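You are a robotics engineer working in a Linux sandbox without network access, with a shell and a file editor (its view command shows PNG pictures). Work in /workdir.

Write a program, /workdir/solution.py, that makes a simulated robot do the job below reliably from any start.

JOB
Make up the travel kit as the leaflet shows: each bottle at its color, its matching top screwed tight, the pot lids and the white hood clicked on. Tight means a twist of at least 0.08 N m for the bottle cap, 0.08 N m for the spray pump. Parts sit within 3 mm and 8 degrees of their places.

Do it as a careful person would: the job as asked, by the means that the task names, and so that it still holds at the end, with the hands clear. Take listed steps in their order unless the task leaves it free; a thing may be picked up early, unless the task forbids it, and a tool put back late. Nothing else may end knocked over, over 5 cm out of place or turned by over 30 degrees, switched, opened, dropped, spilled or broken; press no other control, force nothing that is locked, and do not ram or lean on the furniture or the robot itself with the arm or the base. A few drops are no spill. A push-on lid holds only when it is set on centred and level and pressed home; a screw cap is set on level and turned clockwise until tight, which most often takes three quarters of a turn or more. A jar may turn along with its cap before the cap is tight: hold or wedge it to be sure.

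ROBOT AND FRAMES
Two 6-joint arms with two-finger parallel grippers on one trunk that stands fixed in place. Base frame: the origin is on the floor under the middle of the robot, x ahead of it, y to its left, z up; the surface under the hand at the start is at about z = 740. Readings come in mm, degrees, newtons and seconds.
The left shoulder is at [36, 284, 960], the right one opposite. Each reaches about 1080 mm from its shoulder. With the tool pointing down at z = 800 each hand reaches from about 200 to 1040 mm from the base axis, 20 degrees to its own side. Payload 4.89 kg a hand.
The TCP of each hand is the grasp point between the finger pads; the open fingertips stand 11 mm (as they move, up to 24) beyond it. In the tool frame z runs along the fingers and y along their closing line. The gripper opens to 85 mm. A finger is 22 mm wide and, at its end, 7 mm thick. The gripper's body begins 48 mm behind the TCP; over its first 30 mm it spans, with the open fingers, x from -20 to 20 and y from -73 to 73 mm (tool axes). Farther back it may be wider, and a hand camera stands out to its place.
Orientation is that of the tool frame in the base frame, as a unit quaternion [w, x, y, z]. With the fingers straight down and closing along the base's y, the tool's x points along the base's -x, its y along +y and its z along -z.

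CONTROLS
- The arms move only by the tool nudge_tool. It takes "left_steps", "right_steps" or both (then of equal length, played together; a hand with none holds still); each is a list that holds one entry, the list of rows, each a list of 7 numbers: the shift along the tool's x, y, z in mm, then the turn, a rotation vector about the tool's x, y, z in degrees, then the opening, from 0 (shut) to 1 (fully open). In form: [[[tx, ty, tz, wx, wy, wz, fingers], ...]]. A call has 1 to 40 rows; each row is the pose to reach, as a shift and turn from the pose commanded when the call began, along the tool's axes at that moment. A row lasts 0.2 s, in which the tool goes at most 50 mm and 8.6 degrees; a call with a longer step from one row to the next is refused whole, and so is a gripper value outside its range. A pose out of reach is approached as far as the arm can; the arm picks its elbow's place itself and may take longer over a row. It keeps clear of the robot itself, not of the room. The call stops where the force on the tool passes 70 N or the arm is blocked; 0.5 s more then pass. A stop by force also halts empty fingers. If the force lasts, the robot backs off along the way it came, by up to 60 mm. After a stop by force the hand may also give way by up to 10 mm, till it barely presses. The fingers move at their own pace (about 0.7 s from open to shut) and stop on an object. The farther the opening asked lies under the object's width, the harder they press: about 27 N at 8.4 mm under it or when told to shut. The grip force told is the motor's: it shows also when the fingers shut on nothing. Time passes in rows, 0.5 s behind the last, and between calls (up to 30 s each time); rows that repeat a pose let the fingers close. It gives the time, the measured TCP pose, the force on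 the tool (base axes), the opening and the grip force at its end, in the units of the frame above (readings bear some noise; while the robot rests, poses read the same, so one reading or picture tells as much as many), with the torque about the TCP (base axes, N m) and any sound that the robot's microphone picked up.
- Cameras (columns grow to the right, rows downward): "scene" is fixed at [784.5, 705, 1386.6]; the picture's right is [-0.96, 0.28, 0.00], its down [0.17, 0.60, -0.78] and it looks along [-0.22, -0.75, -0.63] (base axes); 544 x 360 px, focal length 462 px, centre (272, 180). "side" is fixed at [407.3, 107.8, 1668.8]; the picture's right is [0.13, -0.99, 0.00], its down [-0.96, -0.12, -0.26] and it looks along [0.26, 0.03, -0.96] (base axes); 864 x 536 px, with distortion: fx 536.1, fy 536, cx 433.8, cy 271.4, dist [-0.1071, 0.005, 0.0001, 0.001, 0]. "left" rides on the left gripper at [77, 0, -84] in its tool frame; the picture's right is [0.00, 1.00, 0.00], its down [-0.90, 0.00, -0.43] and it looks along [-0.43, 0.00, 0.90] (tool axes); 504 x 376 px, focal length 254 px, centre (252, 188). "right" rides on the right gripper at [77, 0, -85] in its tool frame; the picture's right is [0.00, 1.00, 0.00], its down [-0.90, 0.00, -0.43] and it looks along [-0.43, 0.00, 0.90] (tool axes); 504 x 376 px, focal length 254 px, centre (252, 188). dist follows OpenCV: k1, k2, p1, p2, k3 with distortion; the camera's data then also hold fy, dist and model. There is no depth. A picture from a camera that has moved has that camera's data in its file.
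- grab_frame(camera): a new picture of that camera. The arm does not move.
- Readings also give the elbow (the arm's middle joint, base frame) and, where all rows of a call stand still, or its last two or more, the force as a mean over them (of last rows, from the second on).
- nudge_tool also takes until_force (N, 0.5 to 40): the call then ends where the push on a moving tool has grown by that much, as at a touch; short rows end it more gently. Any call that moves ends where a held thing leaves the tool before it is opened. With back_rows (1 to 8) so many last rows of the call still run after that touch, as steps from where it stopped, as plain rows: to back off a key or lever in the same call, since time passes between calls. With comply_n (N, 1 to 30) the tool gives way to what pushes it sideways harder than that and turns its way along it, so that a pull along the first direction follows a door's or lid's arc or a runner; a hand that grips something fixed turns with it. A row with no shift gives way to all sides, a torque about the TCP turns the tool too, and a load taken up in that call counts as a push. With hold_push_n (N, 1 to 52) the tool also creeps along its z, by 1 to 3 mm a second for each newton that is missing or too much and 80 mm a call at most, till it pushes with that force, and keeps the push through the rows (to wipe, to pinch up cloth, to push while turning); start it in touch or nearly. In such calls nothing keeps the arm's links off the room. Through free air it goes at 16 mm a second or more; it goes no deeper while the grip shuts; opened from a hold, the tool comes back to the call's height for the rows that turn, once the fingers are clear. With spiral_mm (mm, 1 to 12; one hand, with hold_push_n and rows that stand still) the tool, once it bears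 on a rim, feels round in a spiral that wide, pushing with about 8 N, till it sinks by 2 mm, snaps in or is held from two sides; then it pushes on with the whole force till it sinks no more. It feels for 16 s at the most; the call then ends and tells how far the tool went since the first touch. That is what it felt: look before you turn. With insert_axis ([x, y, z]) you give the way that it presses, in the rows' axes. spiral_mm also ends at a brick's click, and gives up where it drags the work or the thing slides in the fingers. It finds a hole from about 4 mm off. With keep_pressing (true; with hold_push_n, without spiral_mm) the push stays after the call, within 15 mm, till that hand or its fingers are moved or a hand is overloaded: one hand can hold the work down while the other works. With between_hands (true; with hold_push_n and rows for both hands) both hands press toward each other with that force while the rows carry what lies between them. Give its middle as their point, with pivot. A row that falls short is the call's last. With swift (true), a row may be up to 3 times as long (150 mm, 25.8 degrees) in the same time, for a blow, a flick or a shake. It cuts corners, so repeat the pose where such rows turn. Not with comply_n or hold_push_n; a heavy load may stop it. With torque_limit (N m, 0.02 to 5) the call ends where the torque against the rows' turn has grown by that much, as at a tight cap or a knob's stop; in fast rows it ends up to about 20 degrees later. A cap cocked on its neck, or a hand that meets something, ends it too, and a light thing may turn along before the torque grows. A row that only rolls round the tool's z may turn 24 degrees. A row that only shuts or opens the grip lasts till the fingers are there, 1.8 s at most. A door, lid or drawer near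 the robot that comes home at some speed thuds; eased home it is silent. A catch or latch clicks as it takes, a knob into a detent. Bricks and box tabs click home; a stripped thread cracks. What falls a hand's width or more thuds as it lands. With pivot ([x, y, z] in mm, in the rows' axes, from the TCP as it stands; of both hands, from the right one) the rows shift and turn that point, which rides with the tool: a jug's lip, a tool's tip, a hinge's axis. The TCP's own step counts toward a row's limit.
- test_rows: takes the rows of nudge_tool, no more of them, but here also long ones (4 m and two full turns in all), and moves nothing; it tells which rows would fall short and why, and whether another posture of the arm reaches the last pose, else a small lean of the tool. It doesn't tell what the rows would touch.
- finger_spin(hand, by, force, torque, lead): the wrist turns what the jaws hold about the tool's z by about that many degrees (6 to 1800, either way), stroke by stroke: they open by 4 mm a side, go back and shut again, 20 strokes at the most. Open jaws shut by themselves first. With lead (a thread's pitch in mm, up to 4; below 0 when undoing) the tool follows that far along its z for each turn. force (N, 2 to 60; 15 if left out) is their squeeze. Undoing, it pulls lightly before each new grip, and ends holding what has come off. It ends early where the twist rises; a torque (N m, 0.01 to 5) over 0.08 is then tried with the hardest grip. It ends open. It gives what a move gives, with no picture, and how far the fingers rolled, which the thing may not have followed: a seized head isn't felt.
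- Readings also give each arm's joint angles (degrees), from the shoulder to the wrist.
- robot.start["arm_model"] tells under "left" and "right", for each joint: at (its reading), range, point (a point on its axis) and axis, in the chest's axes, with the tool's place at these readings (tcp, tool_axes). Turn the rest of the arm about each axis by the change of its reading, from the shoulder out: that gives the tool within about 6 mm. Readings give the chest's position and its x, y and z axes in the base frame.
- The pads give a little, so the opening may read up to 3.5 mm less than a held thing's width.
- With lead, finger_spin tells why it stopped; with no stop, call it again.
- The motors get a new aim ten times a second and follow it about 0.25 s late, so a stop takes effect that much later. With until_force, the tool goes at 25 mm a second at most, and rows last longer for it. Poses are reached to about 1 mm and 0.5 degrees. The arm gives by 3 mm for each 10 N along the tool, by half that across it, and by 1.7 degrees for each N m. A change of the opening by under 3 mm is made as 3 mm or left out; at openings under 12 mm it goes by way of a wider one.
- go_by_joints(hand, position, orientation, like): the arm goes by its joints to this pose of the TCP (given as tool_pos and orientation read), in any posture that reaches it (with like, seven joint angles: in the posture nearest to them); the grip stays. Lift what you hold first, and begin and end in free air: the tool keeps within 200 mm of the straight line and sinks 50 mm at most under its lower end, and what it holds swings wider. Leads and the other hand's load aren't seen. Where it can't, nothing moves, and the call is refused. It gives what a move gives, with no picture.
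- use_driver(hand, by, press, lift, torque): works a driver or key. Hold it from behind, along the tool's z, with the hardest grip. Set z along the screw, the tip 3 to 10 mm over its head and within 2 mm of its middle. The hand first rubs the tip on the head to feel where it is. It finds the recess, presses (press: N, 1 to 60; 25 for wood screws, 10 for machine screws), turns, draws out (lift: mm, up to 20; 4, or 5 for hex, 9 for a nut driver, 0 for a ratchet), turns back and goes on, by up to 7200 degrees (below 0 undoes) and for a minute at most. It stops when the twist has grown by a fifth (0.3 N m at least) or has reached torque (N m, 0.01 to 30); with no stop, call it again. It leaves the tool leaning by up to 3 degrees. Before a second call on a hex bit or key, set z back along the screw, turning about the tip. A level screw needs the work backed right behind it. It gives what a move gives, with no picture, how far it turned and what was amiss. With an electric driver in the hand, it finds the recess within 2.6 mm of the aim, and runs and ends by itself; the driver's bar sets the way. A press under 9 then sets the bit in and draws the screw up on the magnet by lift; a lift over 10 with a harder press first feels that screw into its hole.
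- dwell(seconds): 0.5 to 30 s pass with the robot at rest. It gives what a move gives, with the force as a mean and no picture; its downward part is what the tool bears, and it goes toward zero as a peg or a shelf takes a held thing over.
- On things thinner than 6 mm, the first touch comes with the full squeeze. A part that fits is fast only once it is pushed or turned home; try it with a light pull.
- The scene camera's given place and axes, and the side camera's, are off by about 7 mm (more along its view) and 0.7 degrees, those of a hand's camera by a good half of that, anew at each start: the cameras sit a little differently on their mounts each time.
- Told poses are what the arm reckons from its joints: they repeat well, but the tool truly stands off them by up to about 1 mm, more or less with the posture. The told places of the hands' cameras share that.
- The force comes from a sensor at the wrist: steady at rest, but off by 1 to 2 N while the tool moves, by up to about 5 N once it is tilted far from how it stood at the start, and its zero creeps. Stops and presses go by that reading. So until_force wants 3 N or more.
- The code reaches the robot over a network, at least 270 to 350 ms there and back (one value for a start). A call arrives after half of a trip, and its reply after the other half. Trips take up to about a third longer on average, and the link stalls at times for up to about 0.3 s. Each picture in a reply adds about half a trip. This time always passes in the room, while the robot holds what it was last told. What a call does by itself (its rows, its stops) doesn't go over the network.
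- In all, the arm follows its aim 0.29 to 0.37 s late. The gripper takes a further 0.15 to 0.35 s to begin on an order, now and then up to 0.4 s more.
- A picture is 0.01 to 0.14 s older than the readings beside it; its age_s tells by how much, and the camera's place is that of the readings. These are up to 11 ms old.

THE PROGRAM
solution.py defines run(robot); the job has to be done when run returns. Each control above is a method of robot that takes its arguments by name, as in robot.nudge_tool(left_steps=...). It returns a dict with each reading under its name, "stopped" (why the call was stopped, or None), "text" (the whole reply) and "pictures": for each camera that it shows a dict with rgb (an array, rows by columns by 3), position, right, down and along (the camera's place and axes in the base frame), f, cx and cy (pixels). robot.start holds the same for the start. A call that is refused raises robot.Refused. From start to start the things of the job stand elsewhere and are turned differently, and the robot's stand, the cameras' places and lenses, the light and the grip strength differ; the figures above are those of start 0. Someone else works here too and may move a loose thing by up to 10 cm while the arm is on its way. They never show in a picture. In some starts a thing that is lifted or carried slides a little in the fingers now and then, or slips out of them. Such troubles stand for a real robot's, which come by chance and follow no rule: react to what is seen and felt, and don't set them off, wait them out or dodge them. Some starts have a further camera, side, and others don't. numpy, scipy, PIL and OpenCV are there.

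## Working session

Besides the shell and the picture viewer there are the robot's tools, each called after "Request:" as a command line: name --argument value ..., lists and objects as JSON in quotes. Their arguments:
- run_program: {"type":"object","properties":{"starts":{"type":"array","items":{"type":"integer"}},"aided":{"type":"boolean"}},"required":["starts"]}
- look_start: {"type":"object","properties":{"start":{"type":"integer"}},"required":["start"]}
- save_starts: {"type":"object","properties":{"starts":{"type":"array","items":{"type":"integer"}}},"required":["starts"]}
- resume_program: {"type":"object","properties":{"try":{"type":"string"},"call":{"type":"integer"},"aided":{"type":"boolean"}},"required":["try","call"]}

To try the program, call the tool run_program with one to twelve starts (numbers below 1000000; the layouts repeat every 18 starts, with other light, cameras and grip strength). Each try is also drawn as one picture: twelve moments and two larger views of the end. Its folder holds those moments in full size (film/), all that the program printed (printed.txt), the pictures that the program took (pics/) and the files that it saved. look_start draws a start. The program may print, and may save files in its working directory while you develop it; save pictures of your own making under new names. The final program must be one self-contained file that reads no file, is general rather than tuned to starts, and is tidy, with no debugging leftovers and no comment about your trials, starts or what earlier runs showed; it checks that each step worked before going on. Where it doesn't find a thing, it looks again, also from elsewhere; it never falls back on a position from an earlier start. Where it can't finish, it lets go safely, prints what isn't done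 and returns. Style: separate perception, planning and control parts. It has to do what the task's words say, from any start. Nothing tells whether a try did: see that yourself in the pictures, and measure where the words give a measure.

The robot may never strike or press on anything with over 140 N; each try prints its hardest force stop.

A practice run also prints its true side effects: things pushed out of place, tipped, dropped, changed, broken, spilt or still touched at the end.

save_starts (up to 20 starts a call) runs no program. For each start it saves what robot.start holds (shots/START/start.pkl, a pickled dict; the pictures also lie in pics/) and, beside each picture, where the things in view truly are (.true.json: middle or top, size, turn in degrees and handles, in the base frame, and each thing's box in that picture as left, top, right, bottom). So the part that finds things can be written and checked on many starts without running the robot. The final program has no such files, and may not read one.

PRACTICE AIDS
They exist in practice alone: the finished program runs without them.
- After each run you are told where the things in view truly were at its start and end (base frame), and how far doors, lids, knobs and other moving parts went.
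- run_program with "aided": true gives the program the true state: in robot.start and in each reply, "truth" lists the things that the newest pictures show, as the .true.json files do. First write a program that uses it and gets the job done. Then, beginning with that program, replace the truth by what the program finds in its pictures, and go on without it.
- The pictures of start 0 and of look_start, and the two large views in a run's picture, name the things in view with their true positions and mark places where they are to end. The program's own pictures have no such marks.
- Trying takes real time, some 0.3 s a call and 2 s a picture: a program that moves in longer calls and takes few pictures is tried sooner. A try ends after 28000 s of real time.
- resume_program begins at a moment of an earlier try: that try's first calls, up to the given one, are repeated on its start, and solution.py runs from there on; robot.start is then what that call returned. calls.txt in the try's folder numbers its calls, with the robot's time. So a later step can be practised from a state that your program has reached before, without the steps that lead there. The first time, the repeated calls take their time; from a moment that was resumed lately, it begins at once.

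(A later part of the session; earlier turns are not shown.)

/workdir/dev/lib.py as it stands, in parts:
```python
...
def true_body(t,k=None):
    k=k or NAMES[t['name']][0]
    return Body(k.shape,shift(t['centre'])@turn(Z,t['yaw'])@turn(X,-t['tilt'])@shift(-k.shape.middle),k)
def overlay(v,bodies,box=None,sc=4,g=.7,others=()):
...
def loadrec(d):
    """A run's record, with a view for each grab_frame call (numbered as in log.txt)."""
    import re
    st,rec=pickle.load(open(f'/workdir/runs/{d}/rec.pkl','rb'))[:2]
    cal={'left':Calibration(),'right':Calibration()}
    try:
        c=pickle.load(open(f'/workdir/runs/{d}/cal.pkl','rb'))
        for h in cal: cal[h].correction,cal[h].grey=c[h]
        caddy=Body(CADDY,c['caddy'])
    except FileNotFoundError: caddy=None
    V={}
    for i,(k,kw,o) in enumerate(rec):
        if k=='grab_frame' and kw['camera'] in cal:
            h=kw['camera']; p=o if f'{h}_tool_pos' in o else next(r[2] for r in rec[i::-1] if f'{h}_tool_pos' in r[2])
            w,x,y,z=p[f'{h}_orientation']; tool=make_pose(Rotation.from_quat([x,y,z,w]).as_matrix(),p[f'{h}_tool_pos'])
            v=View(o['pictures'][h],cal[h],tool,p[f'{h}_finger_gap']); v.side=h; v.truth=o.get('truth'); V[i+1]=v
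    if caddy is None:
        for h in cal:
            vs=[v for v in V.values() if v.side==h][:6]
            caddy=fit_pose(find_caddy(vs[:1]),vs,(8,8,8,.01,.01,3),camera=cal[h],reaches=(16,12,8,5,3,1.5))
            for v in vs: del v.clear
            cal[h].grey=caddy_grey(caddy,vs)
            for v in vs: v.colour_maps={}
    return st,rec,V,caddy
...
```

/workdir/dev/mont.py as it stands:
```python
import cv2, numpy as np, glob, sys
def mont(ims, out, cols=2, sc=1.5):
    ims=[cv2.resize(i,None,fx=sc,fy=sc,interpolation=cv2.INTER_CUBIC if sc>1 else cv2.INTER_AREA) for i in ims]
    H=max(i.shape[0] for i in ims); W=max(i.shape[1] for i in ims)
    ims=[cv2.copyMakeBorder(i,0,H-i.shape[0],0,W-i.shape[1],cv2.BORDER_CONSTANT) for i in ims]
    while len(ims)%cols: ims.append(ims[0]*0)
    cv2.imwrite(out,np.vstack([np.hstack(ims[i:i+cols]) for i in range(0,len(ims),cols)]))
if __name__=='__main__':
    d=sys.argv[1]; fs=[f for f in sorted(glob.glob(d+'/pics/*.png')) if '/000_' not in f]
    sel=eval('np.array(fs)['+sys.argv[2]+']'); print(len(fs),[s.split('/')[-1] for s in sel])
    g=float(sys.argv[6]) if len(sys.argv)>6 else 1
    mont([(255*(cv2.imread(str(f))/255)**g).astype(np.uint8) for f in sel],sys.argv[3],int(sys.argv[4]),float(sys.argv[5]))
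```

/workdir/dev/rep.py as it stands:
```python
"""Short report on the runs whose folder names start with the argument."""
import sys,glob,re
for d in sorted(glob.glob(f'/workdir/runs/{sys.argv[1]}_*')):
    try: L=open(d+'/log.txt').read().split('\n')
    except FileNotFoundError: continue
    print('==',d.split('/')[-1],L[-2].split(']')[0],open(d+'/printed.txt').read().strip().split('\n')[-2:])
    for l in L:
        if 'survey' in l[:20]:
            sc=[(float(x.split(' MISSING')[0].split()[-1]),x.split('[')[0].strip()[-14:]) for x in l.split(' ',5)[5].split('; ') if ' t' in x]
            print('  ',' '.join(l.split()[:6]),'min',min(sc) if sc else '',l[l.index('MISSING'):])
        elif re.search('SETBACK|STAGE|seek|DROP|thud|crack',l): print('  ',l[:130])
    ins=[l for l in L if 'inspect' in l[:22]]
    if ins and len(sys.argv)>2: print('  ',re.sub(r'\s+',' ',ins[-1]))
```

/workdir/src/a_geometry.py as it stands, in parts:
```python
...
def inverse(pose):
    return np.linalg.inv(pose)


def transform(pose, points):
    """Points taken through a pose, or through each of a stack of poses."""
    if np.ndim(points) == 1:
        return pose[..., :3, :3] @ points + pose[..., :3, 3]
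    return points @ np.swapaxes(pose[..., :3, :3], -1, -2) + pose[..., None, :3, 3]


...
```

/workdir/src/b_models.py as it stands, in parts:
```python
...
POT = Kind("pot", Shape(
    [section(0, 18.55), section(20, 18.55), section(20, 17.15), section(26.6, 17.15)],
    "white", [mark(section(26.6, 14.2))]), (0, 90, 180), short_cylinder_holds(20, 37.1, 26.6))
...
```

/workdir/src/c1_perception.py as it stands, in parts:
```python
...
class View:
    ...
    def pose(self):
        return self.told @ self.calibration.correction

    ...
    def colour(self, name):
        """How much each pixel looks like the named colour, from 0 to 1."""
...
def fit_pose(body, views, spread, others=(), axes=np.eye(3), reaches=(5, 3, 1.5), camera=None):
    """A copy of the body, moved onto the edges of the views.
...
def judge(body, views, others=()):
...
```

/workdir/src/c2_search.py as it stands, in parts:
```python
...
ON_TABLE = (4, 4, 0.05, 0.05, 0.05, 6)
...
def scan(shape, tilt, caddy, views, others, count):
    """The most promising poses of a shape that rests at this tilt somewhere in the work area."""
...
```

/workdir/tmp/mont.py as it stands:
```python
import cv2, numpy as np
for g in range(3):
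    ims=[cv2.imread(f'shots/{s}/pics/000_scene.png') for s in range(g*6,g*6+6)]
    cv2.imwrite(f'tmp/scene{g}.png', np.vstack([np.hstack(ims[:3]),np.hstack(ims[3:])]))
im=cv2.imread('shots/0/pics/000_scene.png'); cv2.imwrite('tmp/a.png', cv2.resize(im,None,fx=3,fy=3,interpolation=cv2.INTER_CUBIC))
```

Request:
run_program --starts '[10,36,37,38,42,43,44,45,47,49,50,51]' --aided true

```text
start 10: the program ran to its end; ended at 946 s after 354 calls; force stops 0; side effects: none; picture: runs/017_start10/film.png
truly, at the start (base frame, mm): square shampoo bottle middle [764.0, 51.0, 779.0], turned 66.0 degrees; square lotion bottle middle [556.0, 40.0, 779.0], turned -52.0 degrees; square spray bottle middle [691.0, 35.0, 779.0], turned 47.0 degrees; little pot middle [639.0, 100.0, 753.0], turned -158.0 degrees; little pot middle [588.0, 144.0, 753.0], turned -33.0 degrees; little funnel middle [758.0, 180.0, 762.0], turned 162.0 degrees; bottle cap middle [489.0, -123.0, 748.0], turned -86.0 degrees; bottle cap middle [507.0, -42.0, 748.0], turned 178.0 degrees; spray pump middle [502.0, -188.0, 753.0], turned -134.0 degrees; pump hood middle [545.0, -187.0, 752.0], turned -126.0 degrees; pot lid middle [461.0, 22.0, 746.0], turned 84.0 degrees; pot lid middle [406.0, -107.0, 746.0], turned 88.0 degrees; travel kit leaflet middle [748.0, -225.0, 873.0], turned -135.0 degrees; filter cap middle [912.0, 236.0, 884.0], turned -70.0 degrees; lint basket middle [912.0, 236.0, 883.0], turned -135.0 degrees; kit caddy middle [613.0, -77.0, 754.0], turned -135.0 degrees
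truly, at the end (base frame, mm): square shampoo bottle middle [669.0, -57.0, 785.0], turned 135.0 degrees; square lotion bottle middle [630.0, -95.0, 785.0], turned 134.0 degrees; square spray bottle middle [592.0, -132.0, 785.0], turned -135.0 degrees; little pot middle [630.0, -17.0, 771.0], turned 70.0 degrees; little pot middle [553.0, -92.0, 771.0], turned -95.0 degrees; little funnel middle [591.0, -54.0, 775.0], turned 176.0 degrees; bottle cap middle [669.0, -57.0, 821.0], turned -22.0 degrees; bottle cap middle [630.0, -95.0, 821.0], turned 177.0 degrees; spray pump middle [592.0, -132.0, 804.0], turned 163.0 degrees; pump hood middle [592.0, -132.0, 842.0], turned 146.0 degrees; pot lid middle [630.0, -17.0, 784.0], turned 40.0 degrees; pot lid middle [553.0, -92.0, 784.0], turned -32.0 degrees
spray pump: the spray pump is not where it was
pot: stopped in row 7 (right hand): the held thing left the tool
The travel kit is made up.
cpu 42

start 36: the program ran to its end; ended at 861 s after 300 calls; force stops 0; side effects: none; picture: runs/017_start36/film.png
truly, at the start (base frame, mm): square shampoo bottle middle [862.0, 121.0, 779.0], turned 35.0 degrees; square lotion bottle middle [717.0, 163.0, 779.0], turned -59.0 degrees; square spray bottle middle [789.0, 64.0, 779.0], turned -79.0 degrees; little pot middle [773.0, 253.0, 753.0], turned -65.0 degrees; little pot middle [567.0, 43.0, 753.0], turned -25.0 degrees; little funnel middle [544.0, 120.0, 762.0], turned -131.0 degrees; bottle cap middle [622.0, -139.0, 748.0], turned -104.0 degrees; bottle cap middle [575.0, -83.0, 748.0], turned -58.0 degrees; spray pump middle [619.0, 137.0, 753.0], turned -151.0 degrees; pump hood middle [508.0, -16.0, 752.0], turned -100.0 degrees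; pot lid middle [499.0, 70.0, 746.0], turned 73.0 degrees; pot lid middle [425.0, -3.0, 746.0], turned 73.0 degrees; travel kit leaflet middle [823.0, -145.0, 873.0], turned -135.0 degrees; kit caddy middle [684.0, -6.0, 754.0], turned -135.0 degrees
truly, at the end (base frame, mm): square shampoo bottle middle [740.0, 14.0, 785.0], turned 45.0 degrees; square lotion bottle middle [701.0, -25.0, 785.0], turned -47.0 degrees; square spray bottle middle [664.0, -63.0, 785.0], turned 135.0 degrees; little pot middle [625.0, -24.0, 771.0], turned 142.0 degrees; little pot middle [701.0, 52.0, 771.0], turned -173.0 degrees; little funnel middle [662.0, 14.0, 775.0], turned 119.0 degrees; bottle cap middle [740.0, 14.0, 821.0], turned -21.0 degrees; bottle cap middle [701.0, -25.0, 821.0], turned 24.0 degrees; spray pump middle [664.0, -63.0, 804.0], turned -156.0 degrees; pump hood middle [664.0, -63.0, 842.0], turned 105.0 degrees; pot lid middle [701.0, 52.0, 784.0], turned 16.0 degrees; pot lid middle [625.0, -24.0, 784.0], turned 37.0 degrees
The travel kit is made up.
cpu 34

start 37: the program ran to its end; ended at 830 s after 296 calls; force stops 0; side effects: none; picture: runs/017_start37/film.png
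truly, at the start (base frame, mm): square shampoo bottle middle [918.0, 63.0, 779.0], turned -129.0 degrees; square lotion bottle middle [757.0, 114.0, 779.0], turned 53.0 degrees; square spray bottle middle [819.0, 42.0, 779.0], turned 82.0 degrees; little pot middle [709.0, 213.0, 753.0], turned -104.0 degrees; little pot middle [647.0, 133.0, 753.0], turned -57.0 degrees; little funnel middle [793.0, 168.0, 762.0], turned 160.0 degrees; bottle cap middle [534.0, -126.0, 748.0], turned -167.0 degrees; bottle cap middle [698.0, 86.0, 748.0], turned 137.0 degrees; spray pump middle [512.0, -67.0, 753.0], turned -40.0 degrees; pump hood middle [582.0, -82.0, 752.0], turned 148.0 degrees; pot lid middle [602.0, 25.0, 746.0], turned -146.0 degrees; pot lid middle [508.0, 17.0, 746.0], turned 84.0 degrees; travel kit leaflet middle [858.0, -181.0, 873.0], turned -135.0 degrees; kit caddy middle [719.0, -42.0, 754.0], turned -135.0 degrees; filter cap middle [1018.0, 272.0, 884.0], turned -70.0 degrees; lint basket middle [1018.0, 272.0, 883.0], turned -135.0 degrees
truly, at the end (base frame, mm): square shampoo bottle middle [776.0, -20.0, 785.0], turned -135.0 degrees; square lotion bottle middle [737.0, -59.0, 785.0], turned 43.0 degrees; square spray bottle middle [699.0, -97.0, 785.0], turned -137.0 degrees; little pot middle [660.0, -58.0, 771.0], turned 146.0 degrees; little pot middle [736.0, 19.0, 771.0], turned 163.0 degrees; little funnel middle [697.0, -19.0, 775.0], turned 77.0 degrees; bottle cap middle [776.0, -20.0, 821.0], turned 42.0 degrees; bottle cap middle [737.0, -59.0, 821.0], turned 150.0 degrees; spray pump middle [699.0, -97.0, 804.0], turned 117.0 degrees; pump hood middle [699.0, -97.0, 842.0], turned 73.0 degrees; pot lid middle [736.0, 19.0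, 784.0], turned -35.0 degrees; pot lid middle [660.0, -58.0, 784.0], turned 58.0 degrees
The travel kit is made up.
cpu 33

start 38: the program ran to its end; ended at 795 s after 292 calls; force stops 0; side effects: none; picture: runs/017_start38/film.png
truly, at the start (base frame, mm): square shampoo bottle middle [744.0, 256.0, 779.0], turned -21.0 degrees; square lotion bottle middle [830.0, 202.0, 779.0], turned 17.0 degrees; square spray bottle middle [778.0, 142.0, 779.0], turned -154.0 degrees; little pot middle [664.0, 285.0, 753.0], turned 44.0 degrees; little pot middle [647.0, 208.0, 753.0], turned -155.0 degrees; little funnel middle [775.0, 315.0, 762.0], turned 123.0 degrees; bottle cap middle [620.0, 140.0, 748.0], turned 116.0 degrees; bottle cap middle [462.0, 78.0, 748.0], turned 150.0 degrees; spray pump middle [554.0, 206.0, 753.0], turned 141.0 degrees; pump hood middle [623.0, -62.0, 752.0], turned 165.0 degrees; pot lid middle [549.0, 119.0, 746.0], turned 122.0 degrees; pot lid middle [529.0, 32.0, 746.0], turned -110.0 degrees; travel kit leaflet middle [823.0, -75.0, 873.0], turned -135.0 degrees; kit caddy middle [684.0, 64.0, 754.0], turned -135.0 degrees; filter cap middle [983.0, 378.0, 884.0], turned -70.0 degrees; lint basket middle [983.0, 378.0, 883.0], turned -135.0 degrees
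truly, at the end (base frame, mm): square shampoo bottle middle [740.0, 85.0, 785.0], turned 135.0 degrees; square lotion bottle middle [701.0, 47.0, 785.0], turned -45.0 degrees; square spray bottle middle [664.0, 9.0, 785.0], turned -135.0 degrees; little pot middle [624.0, 48.0, 771.0], turned 152.0 degrees; little pot middle [701.0, 125.0, 771.0], turned -115.0 degrees; little funnel middle [662.0, 87.0, 775.0], turned 171.0 degrees; bottle cap middle [740.0, 85.0, 821.0], turned 122.0 degrees; bottle cap middle [701.0, 47.0, 821.0], turned 88.0 degrees; spray pump middle [664.0, 9.0, 804.0], turned 113.0 degrees; pump hood middle [664.0, 9.0, 842.0], turned 69.0 degrees; pot lid middle [701.0, 125.0, 784.0], turned -23.0 degrees; pot lid middle [624.0, 48.0, 784.0], turned 163.0 degrees
The travel kit is made up.
cpu 36

start 42: the program ran to its end; ended at 821 s after 298 calls; force stops 0; side effects: none; picture: runs/017_start42/film.png
truly, at the start (base frame, mm): square shampoo bottle middle [892.0, 65.0, 779.0], turned -135.0 degrees; square lotion bottle middle [779.0, 71.0, 779.0], turned -128.0 degrees; square spray bottle middle [830.0, 34.0, 779.0], turned 119.0 degrees; little pot middle [732.0, 185.0, 753.0], turned -27.0 degrees; little pot middle [671.0, 110.0, 753.0], turned 72.0 degrees; little funnel middle [804.0, 210.0, 762.0], turned -108.0 degrees; bottle cap middle [598.0, 89.0, 748.0], turned -159.0 degrees; bottle cap middle [624.0, 25.0, 748.0], turned -4.0 degrees; spray pump middle [614.0, -217.0, 788.0], turned -135.0 degrees; pump hood middle [587.0, -45.0, 752.0], turned 104.0 degrees; pot lid middle [519.0, -11.0, 746.0], turned 75.0 degrees; pot lid middle [539.0, -116.0, 746.0], turned -169.0 degrees; kit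 caddy middle [719.0, -42.0, 754.0], turned -135.0 degrees; travel kit leaflet middle [858.0, -181.0, 873.0], turned -135.0 degrees
truly, at the end (base frame, mm): square shampoo bottle middle [775.0, -22.0, 785.0], turned -135.0 degrees; square lotion bottle middle [737.0, -60.0, 785.0], turned -46.0 degrees; square spray bottle middle [699.0, -99.0, 785.0], turned -45.0 degrees; little pot middle [660.0, -59.0, 771.0], turned -96.0 degrees; little pot middle [736.0, 17.0, 771.0], turned -81.0 degrees; little funnel middle [697.0, -20.0, 775.0], turned 178.0 degrees; bottle cap middle [775.0, -22.0, 821.0], turned -177.0 degrees; bottle cap middle [737.0, -60.0, 821.0], turned -150.0 degrees; spray pump middle [699.0, -99.0, 804.0], turned 141.0 degrees; pump hood middle [699.0, -99.0, 842.0], turned 87.0 degrees; pot lid middle [737.0, 17.0, 785.0], turned 5.0 degrees; pot lid middle [660.0, -59.0, 784.0], turned 94.0 degrees
The travel kit is made up.
cpu 33

start 43: the program ran to its end; ended at 836 s after 297 calls; force stops 0; side effects: none; picture: runs/017_start43/film.png
truly, at the start (base frame, mm): square shampoo bottle middle [839.0, 30.0, 779.0], turned -119.0 degrees; square lotion bottle middle [759.0, 20.0, 779.0], turned -126.0 degrees; square spray bottle middle [805.0, -35.0, 779.0], turned -131.0 degrees; little pot middle [661.0, 86.0, 753.0], turned 180.0 degrees; little pot middle [614.0, 14.0, 753.0], turned -71.0 degrees; little funnel middle [779.0, 214.0, 762.0], turned 12.0 degrees; bottle cap middle [563.0, -158.0, 748.0], turned -132.0 degrees; bottle cap middle [541.0, 43.0, 748.0], turned 92.0 degrees; spray pump middle [579.0, -252.0, 788.0], turned -135.0 degrees; pump hood middle [538.0, -200.0, 752.0], turned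 -139.0 degrees; pot lid middle [516.0, -107.0, 746.0], turned 66.0 degrees; pot lid middle [446.0, -41.0, 746.0], turned -13.0 degrees; travel kit leaflet middle [823.0, -216.0, 873.0], turned -135.0 degrees; kit caddy middle [684.0, -77.0, 754.0], turned -135.0 degrees
truly, at the end (base frame, mm): square shampoo bottle middle [739.0, -56.0, 785.0], turned 45.0 degrees; square lotion bottle middle [701.0, -95.0, 785.0], turned -45.0 degrees; square spray bottle middle [663.0, -133.0, 785.0], turned -135.0 degrees; little pot middle [623.0, -93.0, 771.0], turned 77.0 degrees; little pot middle [700.0, -16.0, 771.0], turned 142.0 degrees; little funnel middle [661.0, -55.0, 775.0], turned 10.0 degrees; bottle cap middle [739.0, -56.0, 821.0], turned -76.0 degrees; bottle cap middle [701.0, -95.0, 821.0], turned -38.0 degrees; spray pump middle [663.0, -133.0, 804.0], turned 124.0 degrees; pump hood middle [663.0, -133.0, 842.0], turned 86.0 degrees; pot lid middle [700.0, -16.0, 784.0], turned -42.0 degrees; pot lid middle [623.0, -93.0, 784.0], turned -73.0 degrees
The travel kit is made up.
cpu 33

start 44: the program ran to its end; ended at 1053 s after 385 calls; force stops 0; side effects: none; picture: runs/017_start44/film.png
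truly, at the start (base frame, mm): square shampoo bottle middle [840.0, 112.0, 779.0], turned -151.0 degrees; square lotion bottle middle [776.0, 42.0, 779.0], turned -171.0 degrees; square spray bottle middle [858.0, -53.0, 779.0], turned -134.0 degrees; little pot middle [764.0, 124.0, 753.0], turned -146.0 degrees; little pot middle [660.0, 31.0, 753.0], turned 64.0 degrees; little funnel middle [693.0, 96.0, 762.0], turned 154.0 degrees; bottle cap middle [454.0, -112.0, 748.0], turned -50.0 degrees; bottle cap middle [870.0, 14.0, 748.0], turned 99.0 degrees; spray pump middle [597.0, -27.0, 753.0], turned 141.0 degrees; pump hood middle [631.0, -199.0, 752.0], turned 15.0 degrees; pot lid middle [527.0, -64.0, 746.0], turned 65.0 degrees; pot lid middle [506.0, -140.0, 746.0], turned 71.0 degrees; kit caddy middle [719.0, -112.0, 754.0], turned -135.0 degrees; filter cap middle [1018.0, 201.0, 884.0], turned -70.0 degrees; lint basket middle [1018.0, 201.0, 883.0], turned -135.0 degrees; travel kit leaflet middle [858.0, -252.0, 873.0], turned -135.0 degrees
truly, at the end (base frame, mm): square shampoo bottle middle [775.0, -91.0, 785.0], turned -45.0 degrees; square lotion bottle middle [736.0, -129.0, 785.0], turned 135.0 degrees; square spray bottle middle [699.0, -167.0, 785.0], turned -135.0 degrees; little pot middle [659.0, -127.0, 771.0], turned -63.0 degrees; little pot middle [736.0, -51.0, 771.0], turned -44.0 degrees; little funnel middle [697.0, -90.0, 775.0], turned -31.0 degrees; bottle cap middle [775.0, -91.0, 821.0], turned 146.0 degrees; bottle cap middle [736.0, -129.0, 821.0], turned -90.0 degrees; spray pump middle [699.0, -167.0, 804.0], turned 124.0 degrees; pump hood middle [699.0, -167.0, 842.0], turned -67.0 degrees; pot lid middle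 [736.0, -51.0, 784.0], turned -39.0 degrees; pot lid middle [659.0, -127.0, 784.0], turned -56.0 degrees
hood: the hood stops 11 mm above its place
funnel: the funnel is not where it was
The travel kit is made up.
cpu 44

start 45: the program ran to its end; ended at 833 s after 298 calls; force stops 0; side effects: none; picture: runs/017_start45/film.png
truly, at the start (base frame, mm): square shampoo bottle middle [838.0, 136.0, 779.0], turned -131.0 degrees; square lotion bottle middle [787.0, 103.0, 779.0], turned -140.0 degrees; square spray bottle middle [817.0, 56.0, 779.0], turned -127.0 degrees; little pot middle [677.0, 130.0, 753.0], turned -179.0 degrees; little pot middle [592.0, 161.0, 753.0], turned -69.0 degrees; little funnel middle [741.0, 200.0, 762.0], turned 155.0 degrees; bottle cap middle [540.0, 14.0, 748.0], turned -73.0 degrees; bottle cap middle [504.0, 52.0, 748.0], turned 17.0 degrees; spray pump middle [566.0, -62.0, 753.0], turned 179.0 degrees; pump hood middle [617.0, -121.0, 752.0], turned -148.0 degrees; pot lid middle [582.0, 70.0, 746.0], turned -170.0 degrees; pot lid middle [450.0, -16.0, 746.0], turned 23.0 degrees; travel kit leaflet middle [813.0, -140.0, 873.0], turned -136.0 degrees; kit caddy middle [684.0, -6.0, 754.0], turned -135.0 degrees; filter cap middle [983.0, 307.0, 884.0], turned -70.0 degrees; lint basket middle [983.0, 307.0, 883.0], turned -135.0 degrees
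truly, at the end (base frame, mm): square shampoo bottle middle [739.0, 16.0, 785.0], turned -45.0 degrees; square lotion bottle middle [701.0, -23.0, 785.0], turned 134.0 degrees; square spray bottle middle [664.0, -62.0, 785.0], turned -135.0 degrees; little pot middle [700.0, 55.0, 771.0], turned 30.0 degrees; little pot middle [625.0, -22.0, 771.0], turned 140.0 degrees; little funnel middle [662.0, 17.0, 775.0], turned -178.0 degrees; bottle cap middle [739.0, 16.0, 821.0], turned -45.0 degrees; bottle cap middle [701.0, -23.0, 821.0], turned 3.0 degrees; spray pump middle [664.0, -62.0, 804.0], turned 130.0 degrees; pump hood middle [664.0, -62.0, 842.0], turned 134.0 degrees; pot lid middle [700.0, 55.0, 784.0], turned -53.0 degrees; pot lid middle [625.0, -22.0, 784.0], turned -141.0 degrees
The travel kit is made up.
cpu 38

start 47: the program ran to its end; ended at 781 s after 301 calls; force stops 0; side effects: none; picture: runs/017_start47/film.png
truly, at the start (base frame, mm): square shampoo bottle middle [864.0, -21.0, 779.0], turned -120.0 degrees; square lotion bottle middle [732.0, 47.0, 779.0], turned -72.0 degrees; square spray bottle middle [768.0, -16.0, 779.0], turned -104.0 degrees; little pot middle [681.0, 83.0, 753.0], turned 35.0 degrees; little pot middle [653.0, -6.0, 753.0], turned 154.0 degrees; little funnel middle [792.0, 123.0, 762.0], turned -167.0 degrees; bottle cap middle [481.0, -110.0, 748.0], turned 151.0 degrees; bottle cap middle [531.0, -220.0, 748.0], turned 78.0 degrees; spray pump middle [579.0, -323.0, 788.0], turned -135.0 degrees; pump hood middle [645.0, -286.0, 752.0], turned -136.0 degrees; pot lid middle [527.0, -70.0, 746.0], turned -94.0 degrees; pot lid middle [463.0, -184.0, 746.0], turned -148.0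 degrees; kit caddy middle [684.0, -148.0, 754.0], turned -135.0 degrees; travel kit leaflet middle [823.0, -287.0, 873.0], turned -135.0 degrees
truly, at the end (base frame, mm): square shampoo bottle middle [741.0, -127.0, 785.0], turned -134.0 degrees; square lotion bottle middle [703.0, -166.0, 785.0], turned -136.0 degrees; square spray bottle middle [665.0, -204.0, 785.0], turned 135.0 degrees; little pot middle [625.0, -164.0, 771.0], turned -136.0 degrees; little pot middle [701.0, -87.0, 771.0], turned 22.0 degrees; little funnel middle [663.0, -126.0, 775.0], turned 113.0 degrees; bottle cap middle [741.0, -127.0, 821.0], turned 91.0 degrees; bottle cap middle [703.0, -166.0, 821.0], turned -19.0 degrees; spray pump middle [665.0, -204.0, 804.0], turned 162.0 degrees; pump hood middle [665.0, -204.0, 842.0], turned -164.0 degrees; pot lid middle [701.0, -87.0, 784.0], turned -147.0 degrees; pot lid middle [625.0, -164.0, 784.0], turned 59.0 degrees
The travel kit is made up.
cpu 32

start 49: the program ran to its end; ended at 860 s after 305 calls; force stops 0; side effects: none; picture: runs/017_start49/film.png
truly, at the start (base frame, mm): square shampoo bottle middle [721.0, 108.0, 779.0], turned -133.0 degrees; square lotion bottle middle [616.0, 96.0, 779.0], turned -149.0 degrees; square spray bottle middle [667.0, 48.0, 779.0], turned -127.0 degrees; little pot middle [546.0, 151.0, 753.0], turned -127.0 degrees; little pot middle [465.0, 109.0, 753.0], turned -124.0 degrees; little funnel middle [605.0, 270.0, 762.0], turned -172.0 degrees; bottle cap middle [454.0, -93.0, 748.0], turned 0.0 degrees; bottle cap middle [394.0, -32.0, 748.0], turned 27.0 degrees; spray pump middle [346.0, -110.0, 753.0], turned 169.0 degrees; pump hood middle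 [482.0, -144.0, 752.0], turned -134.0 degrees; pot lid middle [418.0, 40.0, 746.0], turned 163.0 degrees; pot lid middle [343.0, 15.0, 746.0], turned 68.0 degrees; travel kit leaflet middle [681.0, -145.0, 873.0], turned -135.0 degrees; filter cap middle [842.0, 307.0, 884.0], turned -70.0 degrees; scrap tray middle [771.0, 194.0, 753.0], turned -135.0 degrees; kit caddy middle [542.0, -6.0, 754.0], turned -135.0 degrees
truly, at the end (base frame, mm): square shampoo bottle middle [599.0, 14.0, 785.0], turned -46.0 degrees; square lotion bottle middle [561.0, -24.0, 785.0], turned -45.0 degrees; square spray bottle middle [523.0, -63.0, 785.0], turned 45.0 degrees; little pot middle [560.0, 53.0, 771.0], turned 120.0 degrees; little pot middle [484.0, -23.0, 771.0], turned -73.0 degrees; little funnel middle [521.0, 15.0, 775.0], turned 85.0 degrees; bottle cap middle [599.0, 14.0, 821.0], turned 122.0 degrees; bottle cap middle [561.0, -24.0, 821.0], turned 139.0 degrees; spray pump middle [523.0, -63.0, 804.0], turned 100.0 degrees; pump hood middle [523.0, -63.0, 842.0], turned 128.0 degrees; pot lid middle [560.0, 53.0, 784.0], turned 41.0 degrees; pot lid middle [484.0, -23.0, 784.0], turned -60.0 degrees
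teal cap: the teal cap is not where it was
The travel kit is made up.
cpu 38

start 50: the program ran to its end; ended at 1241 s after 423 calls; force stops 0; side effects: none; picture: runs/017_start50/film.png
truly, at the start (base frame, mm): square shampoo bottle middle [745.0, 96.0, 779.0], turned -133.0 degrees; square lotion bottle middle [647.0, 78.0, 779.0], turned -147.0 degrees; square spray bottle middle [718.0, 21.0, 779.0], turned -151.0 degrees; little pot middle [622.0, 169.0, 753.0], turned -96.0 degrees; little pot middle [583.0, 105.0, 753.0], turned -98.0 degrees; little funnel middle [698.0, 128.0, 762.0], turned -135.0 degrees; bottle cap middle [386.0, -25.0, 748.0], turned -32.0 degrees; bottle cap middle [372.0, -76.0, 748.0], turned -138.0 degrees; spray pump middle [510.0, 145.0, 753.0], turned 146.0 degrees; pump hood middle [464.0, -152.0, 752.0], turned -111.0 degrees; pot lid middle [456.0, 37.0, 746.0], turned 56.0 degrees; pot lid middle [405.0, -129.0, 746.0], turned -19.0 degrees; travel kit leaflet middle [717.0, -181.0, 873.0], turned -135.0 degrees; filter cap middle [877.0, 272.0, 884.0], turned -70.0 degrees; lint basket middle [877.0, 272.0, 883.0], turned -135.0 degrees; blow-dryer body middle [925.0, 289.0, 813.0], turned -70.0 degrees
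truly, at the end (base frame, mm): square shampoo bottle middle [634.0, -21.0, 785.0], turned -135.0 degrees; square lotion bottle middle [595.0, -59.0, 785.0], turned 45.0 degrees; square spray bottle middle [558.0, -97.0, 785.0], turned 44.0 degrees; little pot middle [622.0, 169.0, 753.0], turned -96.0 degrees; little pot middle [595.0, 18.0, 771.0], turned 136.0 degrees; little funnel middle [556.0, -19.0, 775.0], turned 146.0 degrees; bottle cap middle [634.0, -21.0, 821.0], turned -132.0 degrees; bottle cap middle [595.0, -59.0, 821.0], turned 83.0 degrees; spray pump middle [558.0, -97.0, 804.0], turned 148.0 degrees; pump hood middle [558.0, -97.0, 842.0], turned -98.0 degrees; pot lid middle [595.0, 18.0, 784.0], turned -61.0 degrees; pot lid middle [405.0, -129.0, 746.0], turned -19.0 degrees
spray pump: the spray pump is not where it was
pot: the pot is not where it was
pot: the pot is not where it was
pot: the pot is not where it was
pot: the pot is not where it was
pot: the pot is not where it was
pot: the pot is not where it was
pot: the pot is not where it was
pot: the pot is not where it was
pot: the pot is not where it was
pot: the pot is not where it was
Not done: pot, pot lid
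cpu 236

start 51: the program ran to its end; ended at 822 s after 297 calls; force stops 0; side effects: none; picture: runs/017_start51/film.png
truly, at the start (base frame, mm): square shampoo bottle middle [811.0, 12.0, 779.0], turned -117.0 degrees; square lotion bottle middle [722.0, 61.0, 779.0], turned -39.0 degrees; square spray bottle middle [746.0, -19.0, 779.0], turned 168.0 degrees; little pot middle [643.0, 40.0, 753.0], turned -55.0 degrees; little pot middle [545.0, 31.0, 753.0], turned -159.0 degrees; little funnel middle [743.0, 138.0, 762.0], turned -160.0 degrees; bottle cap middle [422.0, -176.0, 748.0], turned 5.0 degrees; bottle cap middle [530.0, -203.0, 748.0], turned -161.0 degrees; spray pump middle [604.0, -31.0, 753.0], turned -70.0 degrees; pump hood middle [491.0, -159.0, 752.0], turned 116.0 degrees; pot lid middle [511.0, -99.0, 746.0], turned -123.0 degrees; pot lid middle [435.0, -84.0, 746.0], turned -44.0 degrees; travel kit leaflet middle [788.0, -252.0, 873.0], turned -135.0 degrees; kit caddy middle [648.0, -112.0, 754.0], turned -135.0 degrees
truly, at the end (base frame, mm): square shampoo bottle middle [705.0, -92.0, 785.0], turned -45.0 degrees; square lotion bottle middle [666.0, -130.0, 785.0], turned 42.0 degrees; square spray bottle middle [628.0, -168.0, 785.0], turned -45.0 degrees; little pot middle [666.0, -52.0, 771.0], turned 171.0 degrees; little pot middle [588.0, -127.0, 771.0], turned 161.0 degrees; little funnel middle [627.0, -90.0, 775.0], turned 134.0 degrees; bottle cap middle [705.0, -92.0, 821.0], turned -155.0 degrees; bottle cap middle [666.0, -130.0, 821.0], turned 64.0 degrees; spray pump middle [628.0, -168.0, 804.0], turned 128.0 degrees; pump hood middle [628.0, -168.0, 842.0], turned 31.0 degrees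; pot lid middle [666.0, -52.0, 784.0], turned 85.0 degrees; pot lid middle [588.0, -127.0, 784.0], turned -136.0 degrees
The travel kit is made up.
cpu 34
```

```bash
cd /workdir; python3 dev/rep.py 017 | cut -c1-150; grep -h inspect runs/017_start{36,42,47}/log.txt | tr -s ' ' | cut -c1-400; grep survey runs/017_start50/log.txt | tr -s ' ' | sed -n '1p;3,5p' | cut -c1-700
```

```text
== 017_start10 [352 937 ['The travel kit is made up.', 'cpu 42']
   [42 89] survey 18s 6 3 min (0.62, 'yellow bottle') MISSING []
   [71 171]   seek 3.5 z 805.3
   [89 210]   seek 3.5 z 806.1
   [143 420] PLAN spray pump 0.5s STAGE 90 cost 5.9 arm 1 w 4 open 18 lean/yaw [(0, -43), (0, 120)] tip [10.   0.  28.5]
   [148 435] SETBACK the spray pump is not where it was
   [162 464] survey 2s 6 3 min (0.72, 'spray pump') MISSING []
   [162 464] PLAN spray pump 0.6s STAGE 90 cost 2.4 arm 1 w 27 open 42 lean/yaw [(0, -45), (0, 120)] tip [ 4.   0.  60.5]
   [194 556]   seek 3.5 z 838.0
   [220 677]   seek 3.5 z 865.5
   [255 745] SETBACK stopped in row 7 (right hand): the held thing left the tool
   [270 771] survey 2s 6 3 min (0.77, 'funnel') MISSING []
== 017_start36 [298 853 ['The travel kit is made up.', 'cpu 34']
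   [42 90] survey 18s 6 3 min (0.64, '3 teal bottle') MISSING []
   [56 140]   seek 3.5 z 805.6
   [73 173]   seek 3.5 z 805.4
   [91 213]   seek 3.5 z 805.2
   [107 256]   seek 3.5 z 843.3
   [134 383]   seek 3.5 z 847.5
   [161 513]   seek 3.5 z 837.7
   [213 685]   seek 3.5 z 792.7
== 017_start37 [294 822 ['The travel kit is made up.', 'cpu 33']
   [45 101] survey 18s 6 3 min (0.64, '3 teal bottle') MISSING []
   [62 160]   seek 3.5 z 808.4
   [95 223]   seek 3.5 z 804.9
   [112 270]   seek 3.5 z 847.2
   [163 503]   seek 3.5 z 841.5
== 017_start38 [290 787 ['The travel kit is made up.', 'cpu 36']
   [43 90] survey 20s 6 3 min (0.6, '3 teal bottle') MISSING []
   [57 142]   seek 3.5 z 805.9
   [74 175]   seek 3.5 z 806.1
   [90 203]   seek 3.5 z 805.7
   [131 348]   seek 3.5 z 846.9
   [157 476]   seek 3.5 z 842.8
== 017_start42 [296 813 ['The travel kit is made up.', 'cpu 33']
   [45 100] survey 17s 6 3 min (0.63, 'pink bottle') MISSING []
   [61 155]   seek 3.5 z 810.4
   [77 187]   seek 3.5 z 811.1
   [95 228]   seek 3.5 z 807.9
   [162 486]   seek 3.5 z 848.4
   [189 606]   seek 3.5 z 859.8
== 017_start43 [295 827 ['The travel kit is made up.', 'cpu 33']
   [45 101] survey 17s 6 3 min (0.58, '3 teal bottle') MISSING []
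   [89 206]   seek 3.5 z 806.4
   [106 253]   seek 3.5 z 848.2
   [133 378]   seek 3.5 z 847.4
   [286 811]   seek 3.5 z 808.1
== 017_start44 [383 1045 ['The travel kit is made up.', 'cpu 44']
   [45 100] survey 20s 6 3 min (0.58, 'pink bottle') MISSING []
   [61 160]   seek 3.5 z 805.0
   [77 192]   seek 3.5 z 804.8
   [96 236]   seek 3.5 z 805.1
   [195 629]   seek 3.5 z 864.9
   [199 652]   seek 6 z 865.1
   [200 654] SETBACK the hood stops 11 mm above its place
   [220 704] survey 2s 6 3 min (0.71, 'pot') MISSING []
   [273 816]   seek 3.5 z 793.3
   [322 914] SETBACK the funnel is not where it was
   [341 960] survey 2s 6 3 min (0.59, '3 funnel') MISSING []
   [376 1032] survey 1s 6 3 min  MISSING []
== 017_start45 [296 825 ['The travel kit is made up.', 'cpu 38']
   [42 90] survey 22s 6 3 min (0.55, 'pink bottle') MISSING []
   [56 143]   seek 3.5 z 804.6
   [72 174]   seek 3.5 z 805.0
   [89 206]   seek 3.5 z 805.3
   [156 461]   seek 3.5 z 835.9
   [182 582]   seek 3.5 z 865.3
   [207 637]   seek 3.5 z 792.6
   [264 766]   seek 3.5 z 802.0
== 017_start47 [299 773 ['The travel kit is made up.', 'cpu 32']
   [45 97] survey 16s 6 3 min (0.65, '3 teal bottle') MISSING []
   [58 138]   seek 3.5 z 805.6
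   [74 167]   seek 3.5 z 805.7
   [92 206]   seek 3.5 z 805.9
   [159 453]   seek 3.5 z 846.2
   [290 757]   seek 3.5 z 807.2
== 017_start49 [303 852 ['The travel kit is made up.', 'cpu 38']
   [42 90] survey 20s 6 3 min (0.66, '3 teal bottle') MISSING []
   [87 207]   seek 3.5 z 805.8
   [93 220] SETBACK the teal cap is not where it was
   [106 245] survey 1s 6 3 min (0.73, 'pot') MISSING []
   [170 512]   seek 3.5 z 843.4
   [197 638]   seek 3.5 z 866.2
== 017_start50 [421 1234 ['Not done: pot, pot lid', 'cpu 236']
   [42 89] survey 35s 6 3 min (0.44, 'pot') MISSING []
   [55 145]   seek 3.5 z 810.0
   [72 181]   seek 3.5 z 806.7
   [90 224]   seek 3.5 z 808.6
   [148 447] SETBACK the spray pump is not where it was
   [161 470] survey 18s 6 3 min (0.42, 'pot') MISSING []
   [174 536]   seek 3.5 z 842.5
   [225 693] PLAN pot 0.3s STAGE 0 cost 5.3 arm 0 w 37 open 52 lean/yaw [(40, 131), (50, 90)] tip [ 6.   0.  10.5]
   [227 697] SETBACK the pot is not where it was
   [240 721] survey 15s 6 3 min (0.4, 'pot') MISSING []
   [240 721] PLAN pot 0.5s STAGE 90 cost 3.4 arm 0 w 37 open 52 lean/yaw [(0, 40), (0, 120)] tip [ 4.   0.  16.5]
   [242 742] SETBACK the pot is not where it was
   [255 766] survey 15s 6 3 min (0.42, 'pot') MISSING []
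   [255 766] PLAN pot 0.5s STAGE 90 cost 3.1 arm 0 w 37 open 52 lean/yaw [(0, 40), (0, 120)] tip [ 4.   0.  14.5]
   [257 786] SETBACK the pot is not where it was
   [270 811] survey 15s 6 3 min (0.4, 'pot') MISSING []
   [270 811] PLAN pot 0.5s STAGE 90 cost 3.1 arm 0 w 37 open 52 lean/yaw [(0, 39), (0, 120)] tip [ 4.   0.  14.5]
   [272 832] SETBACK the pot is not where it was
   [285 856] survey 16s 6 3 min (0.41, 'pot') MISSING []
   [285 856] PLAN pot 0.4s STAGE 90 cost 3.1 arm 0 w 37 open 52 lean/yaw [(0, 43), (0, 120)] tip [ 4.   0.  14.5]
   [287 877] SETBACK the pot is not where it was
   [300 901] survey 16s 6 3 min (0.42, 'pot') MISSING []
   [300 901] PLAN pot 0.5s STAGE 90 cost 3.1 arm 0 w 37 open 52 lean/yaw [(0, 44), (0, 120)] tip [ 4.   0.  14.5]
   [302 923] SETBACK the pot is not where it was
   [315 948] survey 15s 6 3 min (0.41, 'pot') MISSING []
   [315 948] PLAN pot 0.4s STAGE 90 cost 3.4 arm 0 w 37 open 52 lean/yaw [(0, 36), (0, 120)] tip [ 4.   0.  16.5]
   [317 968] SETBACK the pot is not where it was
   [330 992] survey 15s 6 3 min (0.41, 'pot') MISSING []
   [330 992] PLAN pot 0.5s STAGE 90 cost 3.1 arm 0 w 37 open 52 lean/yaw [(0, 39), (0, 120)] tip [ 4.   0.  14.5]
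   [335 1018] SETBACK the pot is not where it was
   [348 1043] survey 15s 6 3 min (0.4, 'pot') MISSING []
   [348 1043] PLAN pot 0.5s STAGE 90 cost 3.1 arm 0 w 37 open 52 lean/yaw [(0, 39), (0, 120)] tip [ 4.   0.  14.5]
   [350 1064] SETBACK the pot is not where it was
   [363 1089] survey 16s 6 3 min (0.39, 'pot') MISSING []
   [363 1089] PLAN pot 0.4s STAGE 90 cost 3.4 arm 0 w 37 open 52 lean/yaw [(0, 37), (0, 120)] tip [ 4.   0.  16.5]
   [365 1110] SETBACK the pot is not where it was
   [378 1135] survey 14s 6 3 min (0.42, 'pot') MISSING []
== 017_start51 [295 815 ['The travel kit is made up.', 'cpu 34']
   [45 99] survey 18s 6 3 min (0.62, '3 teal bottle') MISSING []
   [58 148]   seek 3.5 z 805.3
   [107 256]   seek 3.5 z 846.5
   [134 382]   seek 3.5 z 843.3
[298 853] inspect teal cap [-0.5 -1.5 0. ] 0.59 s3.0; yellow cap [-0.1 -1.7 0.1] 0.62 s3.0; hood [-0.7 -0.6 -0.5] 0.78 s2.9; pot lid [-1.1 -0. -0.2] 0.73 s3.0; pot lid [-0. -0.1 -0.1] 0.76 s3.0; funnel [ 0.3 -0.3 0.2] 0.75 s2.4
[296 813] inspect teal cap [ 0.5 -0.5 -0.3] 0.60 s3.0; yellow cap [ 0.6 -1.2 -0.1] 0.64 s3.0; hood [ 0.2 -0.3 -0.7] 0.82 s2.8; pot lid [-0.7 1.1 0.6] 0.80 s3.0; pot lid [ 0.3 0.6 -0.4] 0.84 s3.0; funnel [ 0.1 -0.6 0. ] 0.82 s2.3
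[299 773] inspect teal cap [-0.3 -0.6 -0.3] 0.66 s3.0; yellow cap [-0.4 0.6 -0.2] 0.66 s3.0; hood [-1. 1.4 -0.9] 0.80 s3.0; pot lid [-0.4 0.1 -0.6] 0.80 s3.0; pot lid [-0.7 1.7 -0.4] 0.80 s3.0; funnel [-0.2 0.9 -0.1] 0.78 s2.4
[42 89] survey 35s 6 3 teal bottle [-216. 22. 39.] t0 0.66; yellow bottle [-134. -36. 39.] t0 0.69; pink bottle [-144. 56. 39.] t0 0.68; teal cap [ 124. -148. 8.] t0 0.89; yellow cap [ 170. -121. 8.] t0 0.88; pot lid [184. -61. 6.] t0 0.87; pot lid [ 31. -142. 6.] t0 0.83; funnel [-205. -35. 22.] t0 0.72; spray pump [ -84. -180. 13.] t90 0.78; pot [-107. -101. 13.] t0 0.72; pot [-181. -118. 14.] t111 0.44; hood [158. -2. 12.] t0 0.85 MISSING []
[240 721] survey 15s 6 3 pot lid [185. -59. 6.] t0 0.85; pot lid [ 32. -142. 6.] t0 0.84; funnel [-204. -36. 22.] t0 0.70; pot [-181. -120. 19.] t90 0.40 MISSING []
[255 766] survey 15s 6 3 pot lid [185. -59. 6.] t0 0.88; pot lid [ 32. -142. 6.] t0 0.85; funnel [-205. -36. 22.] t0 0.72; pot [-181. -120. 19.] t90 0.42 MISSING []
[270 811] survey 15s 6 3 pot lid [185. -59. 6.] t0 0.89; pot lid [ 32. -142. 6.] t0 0.83; funnel [-204. -36. 22.] t0 0.72; pot [-181. -120. 19.] t90 0.40 MISSING []
```

```bash
cd /workdir; cat > /tmp/a.py <<'E'
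exec(open('/workdir/dev/lib.py').read())
st,rec,V,caddy=loadrec('017_start50')
vs=[v for i,v in V.items() if 228<i<=240]
t=[t for v in vs for t in v.truth if t['name']=='little pot' and t['centre'][1]>150][0]; b=true_body(t)
b.pose[2,3]=caddy.pose[2,3]
f=fit_pose(b,vs,ON_TABLE); print(judge(f,vs),f.centre-b.centre)
for v in vs: print(judge(f,[v]),v.calibration.grey)
poses=scan(POT.shape,0,caddy,vs,[],5); print([transform(inverse(caddy.pose),p[:3,3]).round() for p in poses])
ims=[]
for v in vs:
    if judge(f,[v]).seen>.3:
        a=overlay(v,[f],(f.centre,45,300),g=1); 
        w=v.rgb; v.rgb=np.dstack([v.colour('white')*255]*3); c=overlay(v,[],(f.centre,45,300),g=1); v.rgb=w
        ims.append(np.vstack([overlay(v,[],(f.centre,45,300),g=1),a,c]))
cv2.imwrite('/tmp/m.png',np.hstack(ims))
E
python3 /tmp/a.py
```

```text
Traceback (most recent call last):
  File "/tmp/a.py", line 2, in <module>
    st,rec,V,caddy=loadrec('017_start50')
                   ~~~~~~~^^^^^^^^^^^^^^^
  File "<string>", line 47, in loadrec
StopIteration
```

View /tmp/m.png

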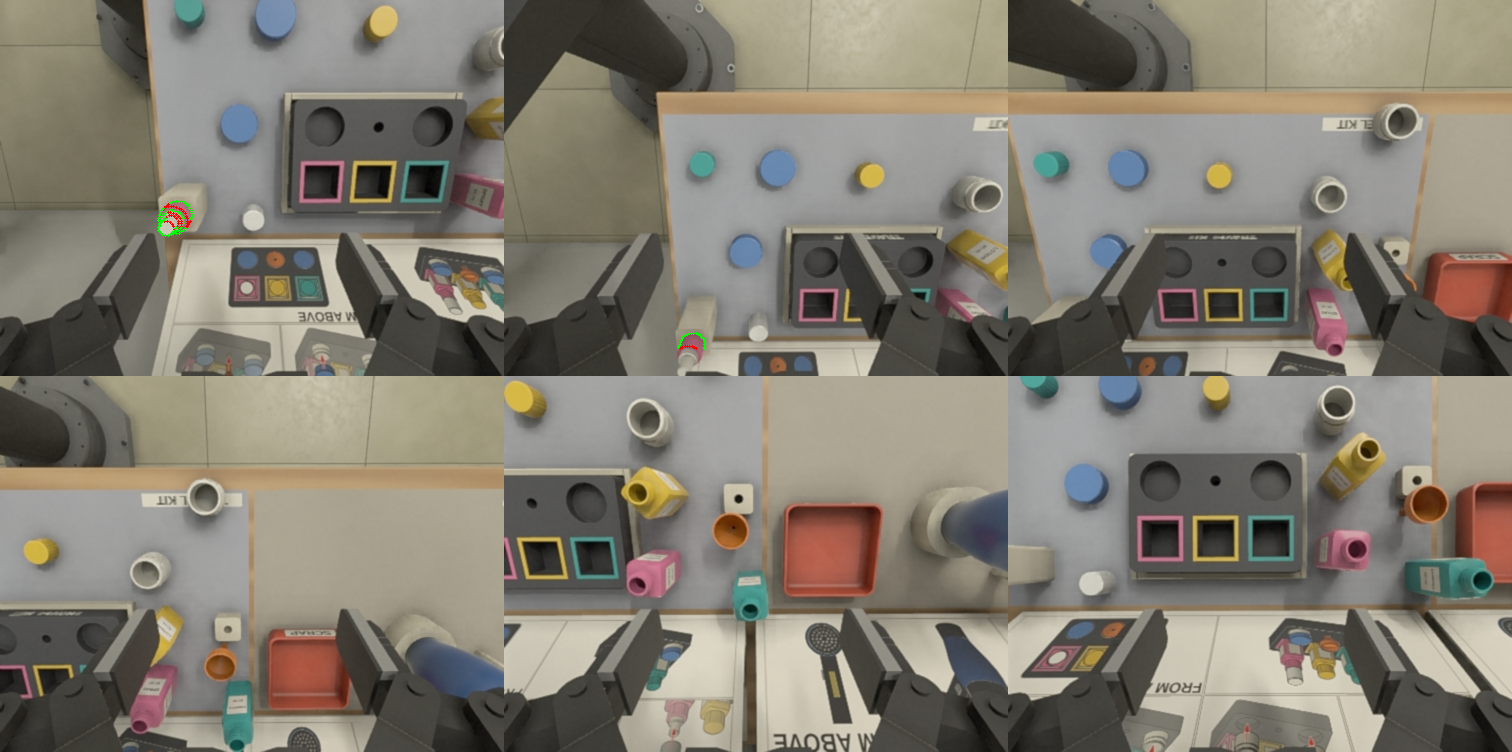

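```bash
cd /workdir; sed -i "s/next(r\[2\] for r in rec\[i::-1\] if f'{h}_tool_pos' in r\[2\])/next((r[2] for r in rec[i::-1] if f'{h}_tool_pos' in r[2]),st)/" dev/lib.py; rm /tmp/m.png; python3 /tmp/a.py
```

```text
Verdict(edges=np.float64(0.7623595316864133), colour=np.float64(0.8472920337055303), seen=np.float64(2.42578579408682), evidence=np.float64(152.38365219906498)) [0.09 0.54 0.04]
Verdict(edges=0.0, colour=0.0, seen=0.0, evidence=-inf) (np.float32(49.845398), np.float32(50.641632), np.float32(49.782665))
Verdict(edges=0.0, colour=0.0, seen=0.0, evidence=-inf) (np.float32(49.845398), np.float32(50.641632), np.float32(49.782665))
Verdict(edges=np.float64(0.7088272556041731), colour=np.float64(0.860301496727126), seen=np.float64(0.823261117445838), evidence=np.float64(44.76130260767113)) (np.float32(49.845398), np.float32(50.641632), np.float32(49.782665))
Verdict(edges=np.float64(0.8263818587129028), colour=np.float64(0.859807802098138), seen=np.float64(0.898989898989899), evidence=np.float64(63.949592780609045)) (np.float32(49.845398), np.float32(50.641632), np.float32(49.782665))
Verdict(edges=np.float64(0.7431929114877945), colour=np.float64(0.802147248107144), seen=np.float64(0.7035347776510833), evidence=np.float64(43.67275681078481)) (np.float32(49.845398), np.float32(50.641632), np.float32(49.782665))
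Verdict(edges=0.0, colour=0.0, seen=0.0, evidence=-inf) (np.float32(49.845398), np.float32(50.641632), np.float32(49.782665))
[array([-181., -117.,    0.]), array([-52., -30.,  18.]), array([83., 18., 28.]), array([206.,  48.,  -0.]), array([191.,  51.,  -0.])]
```

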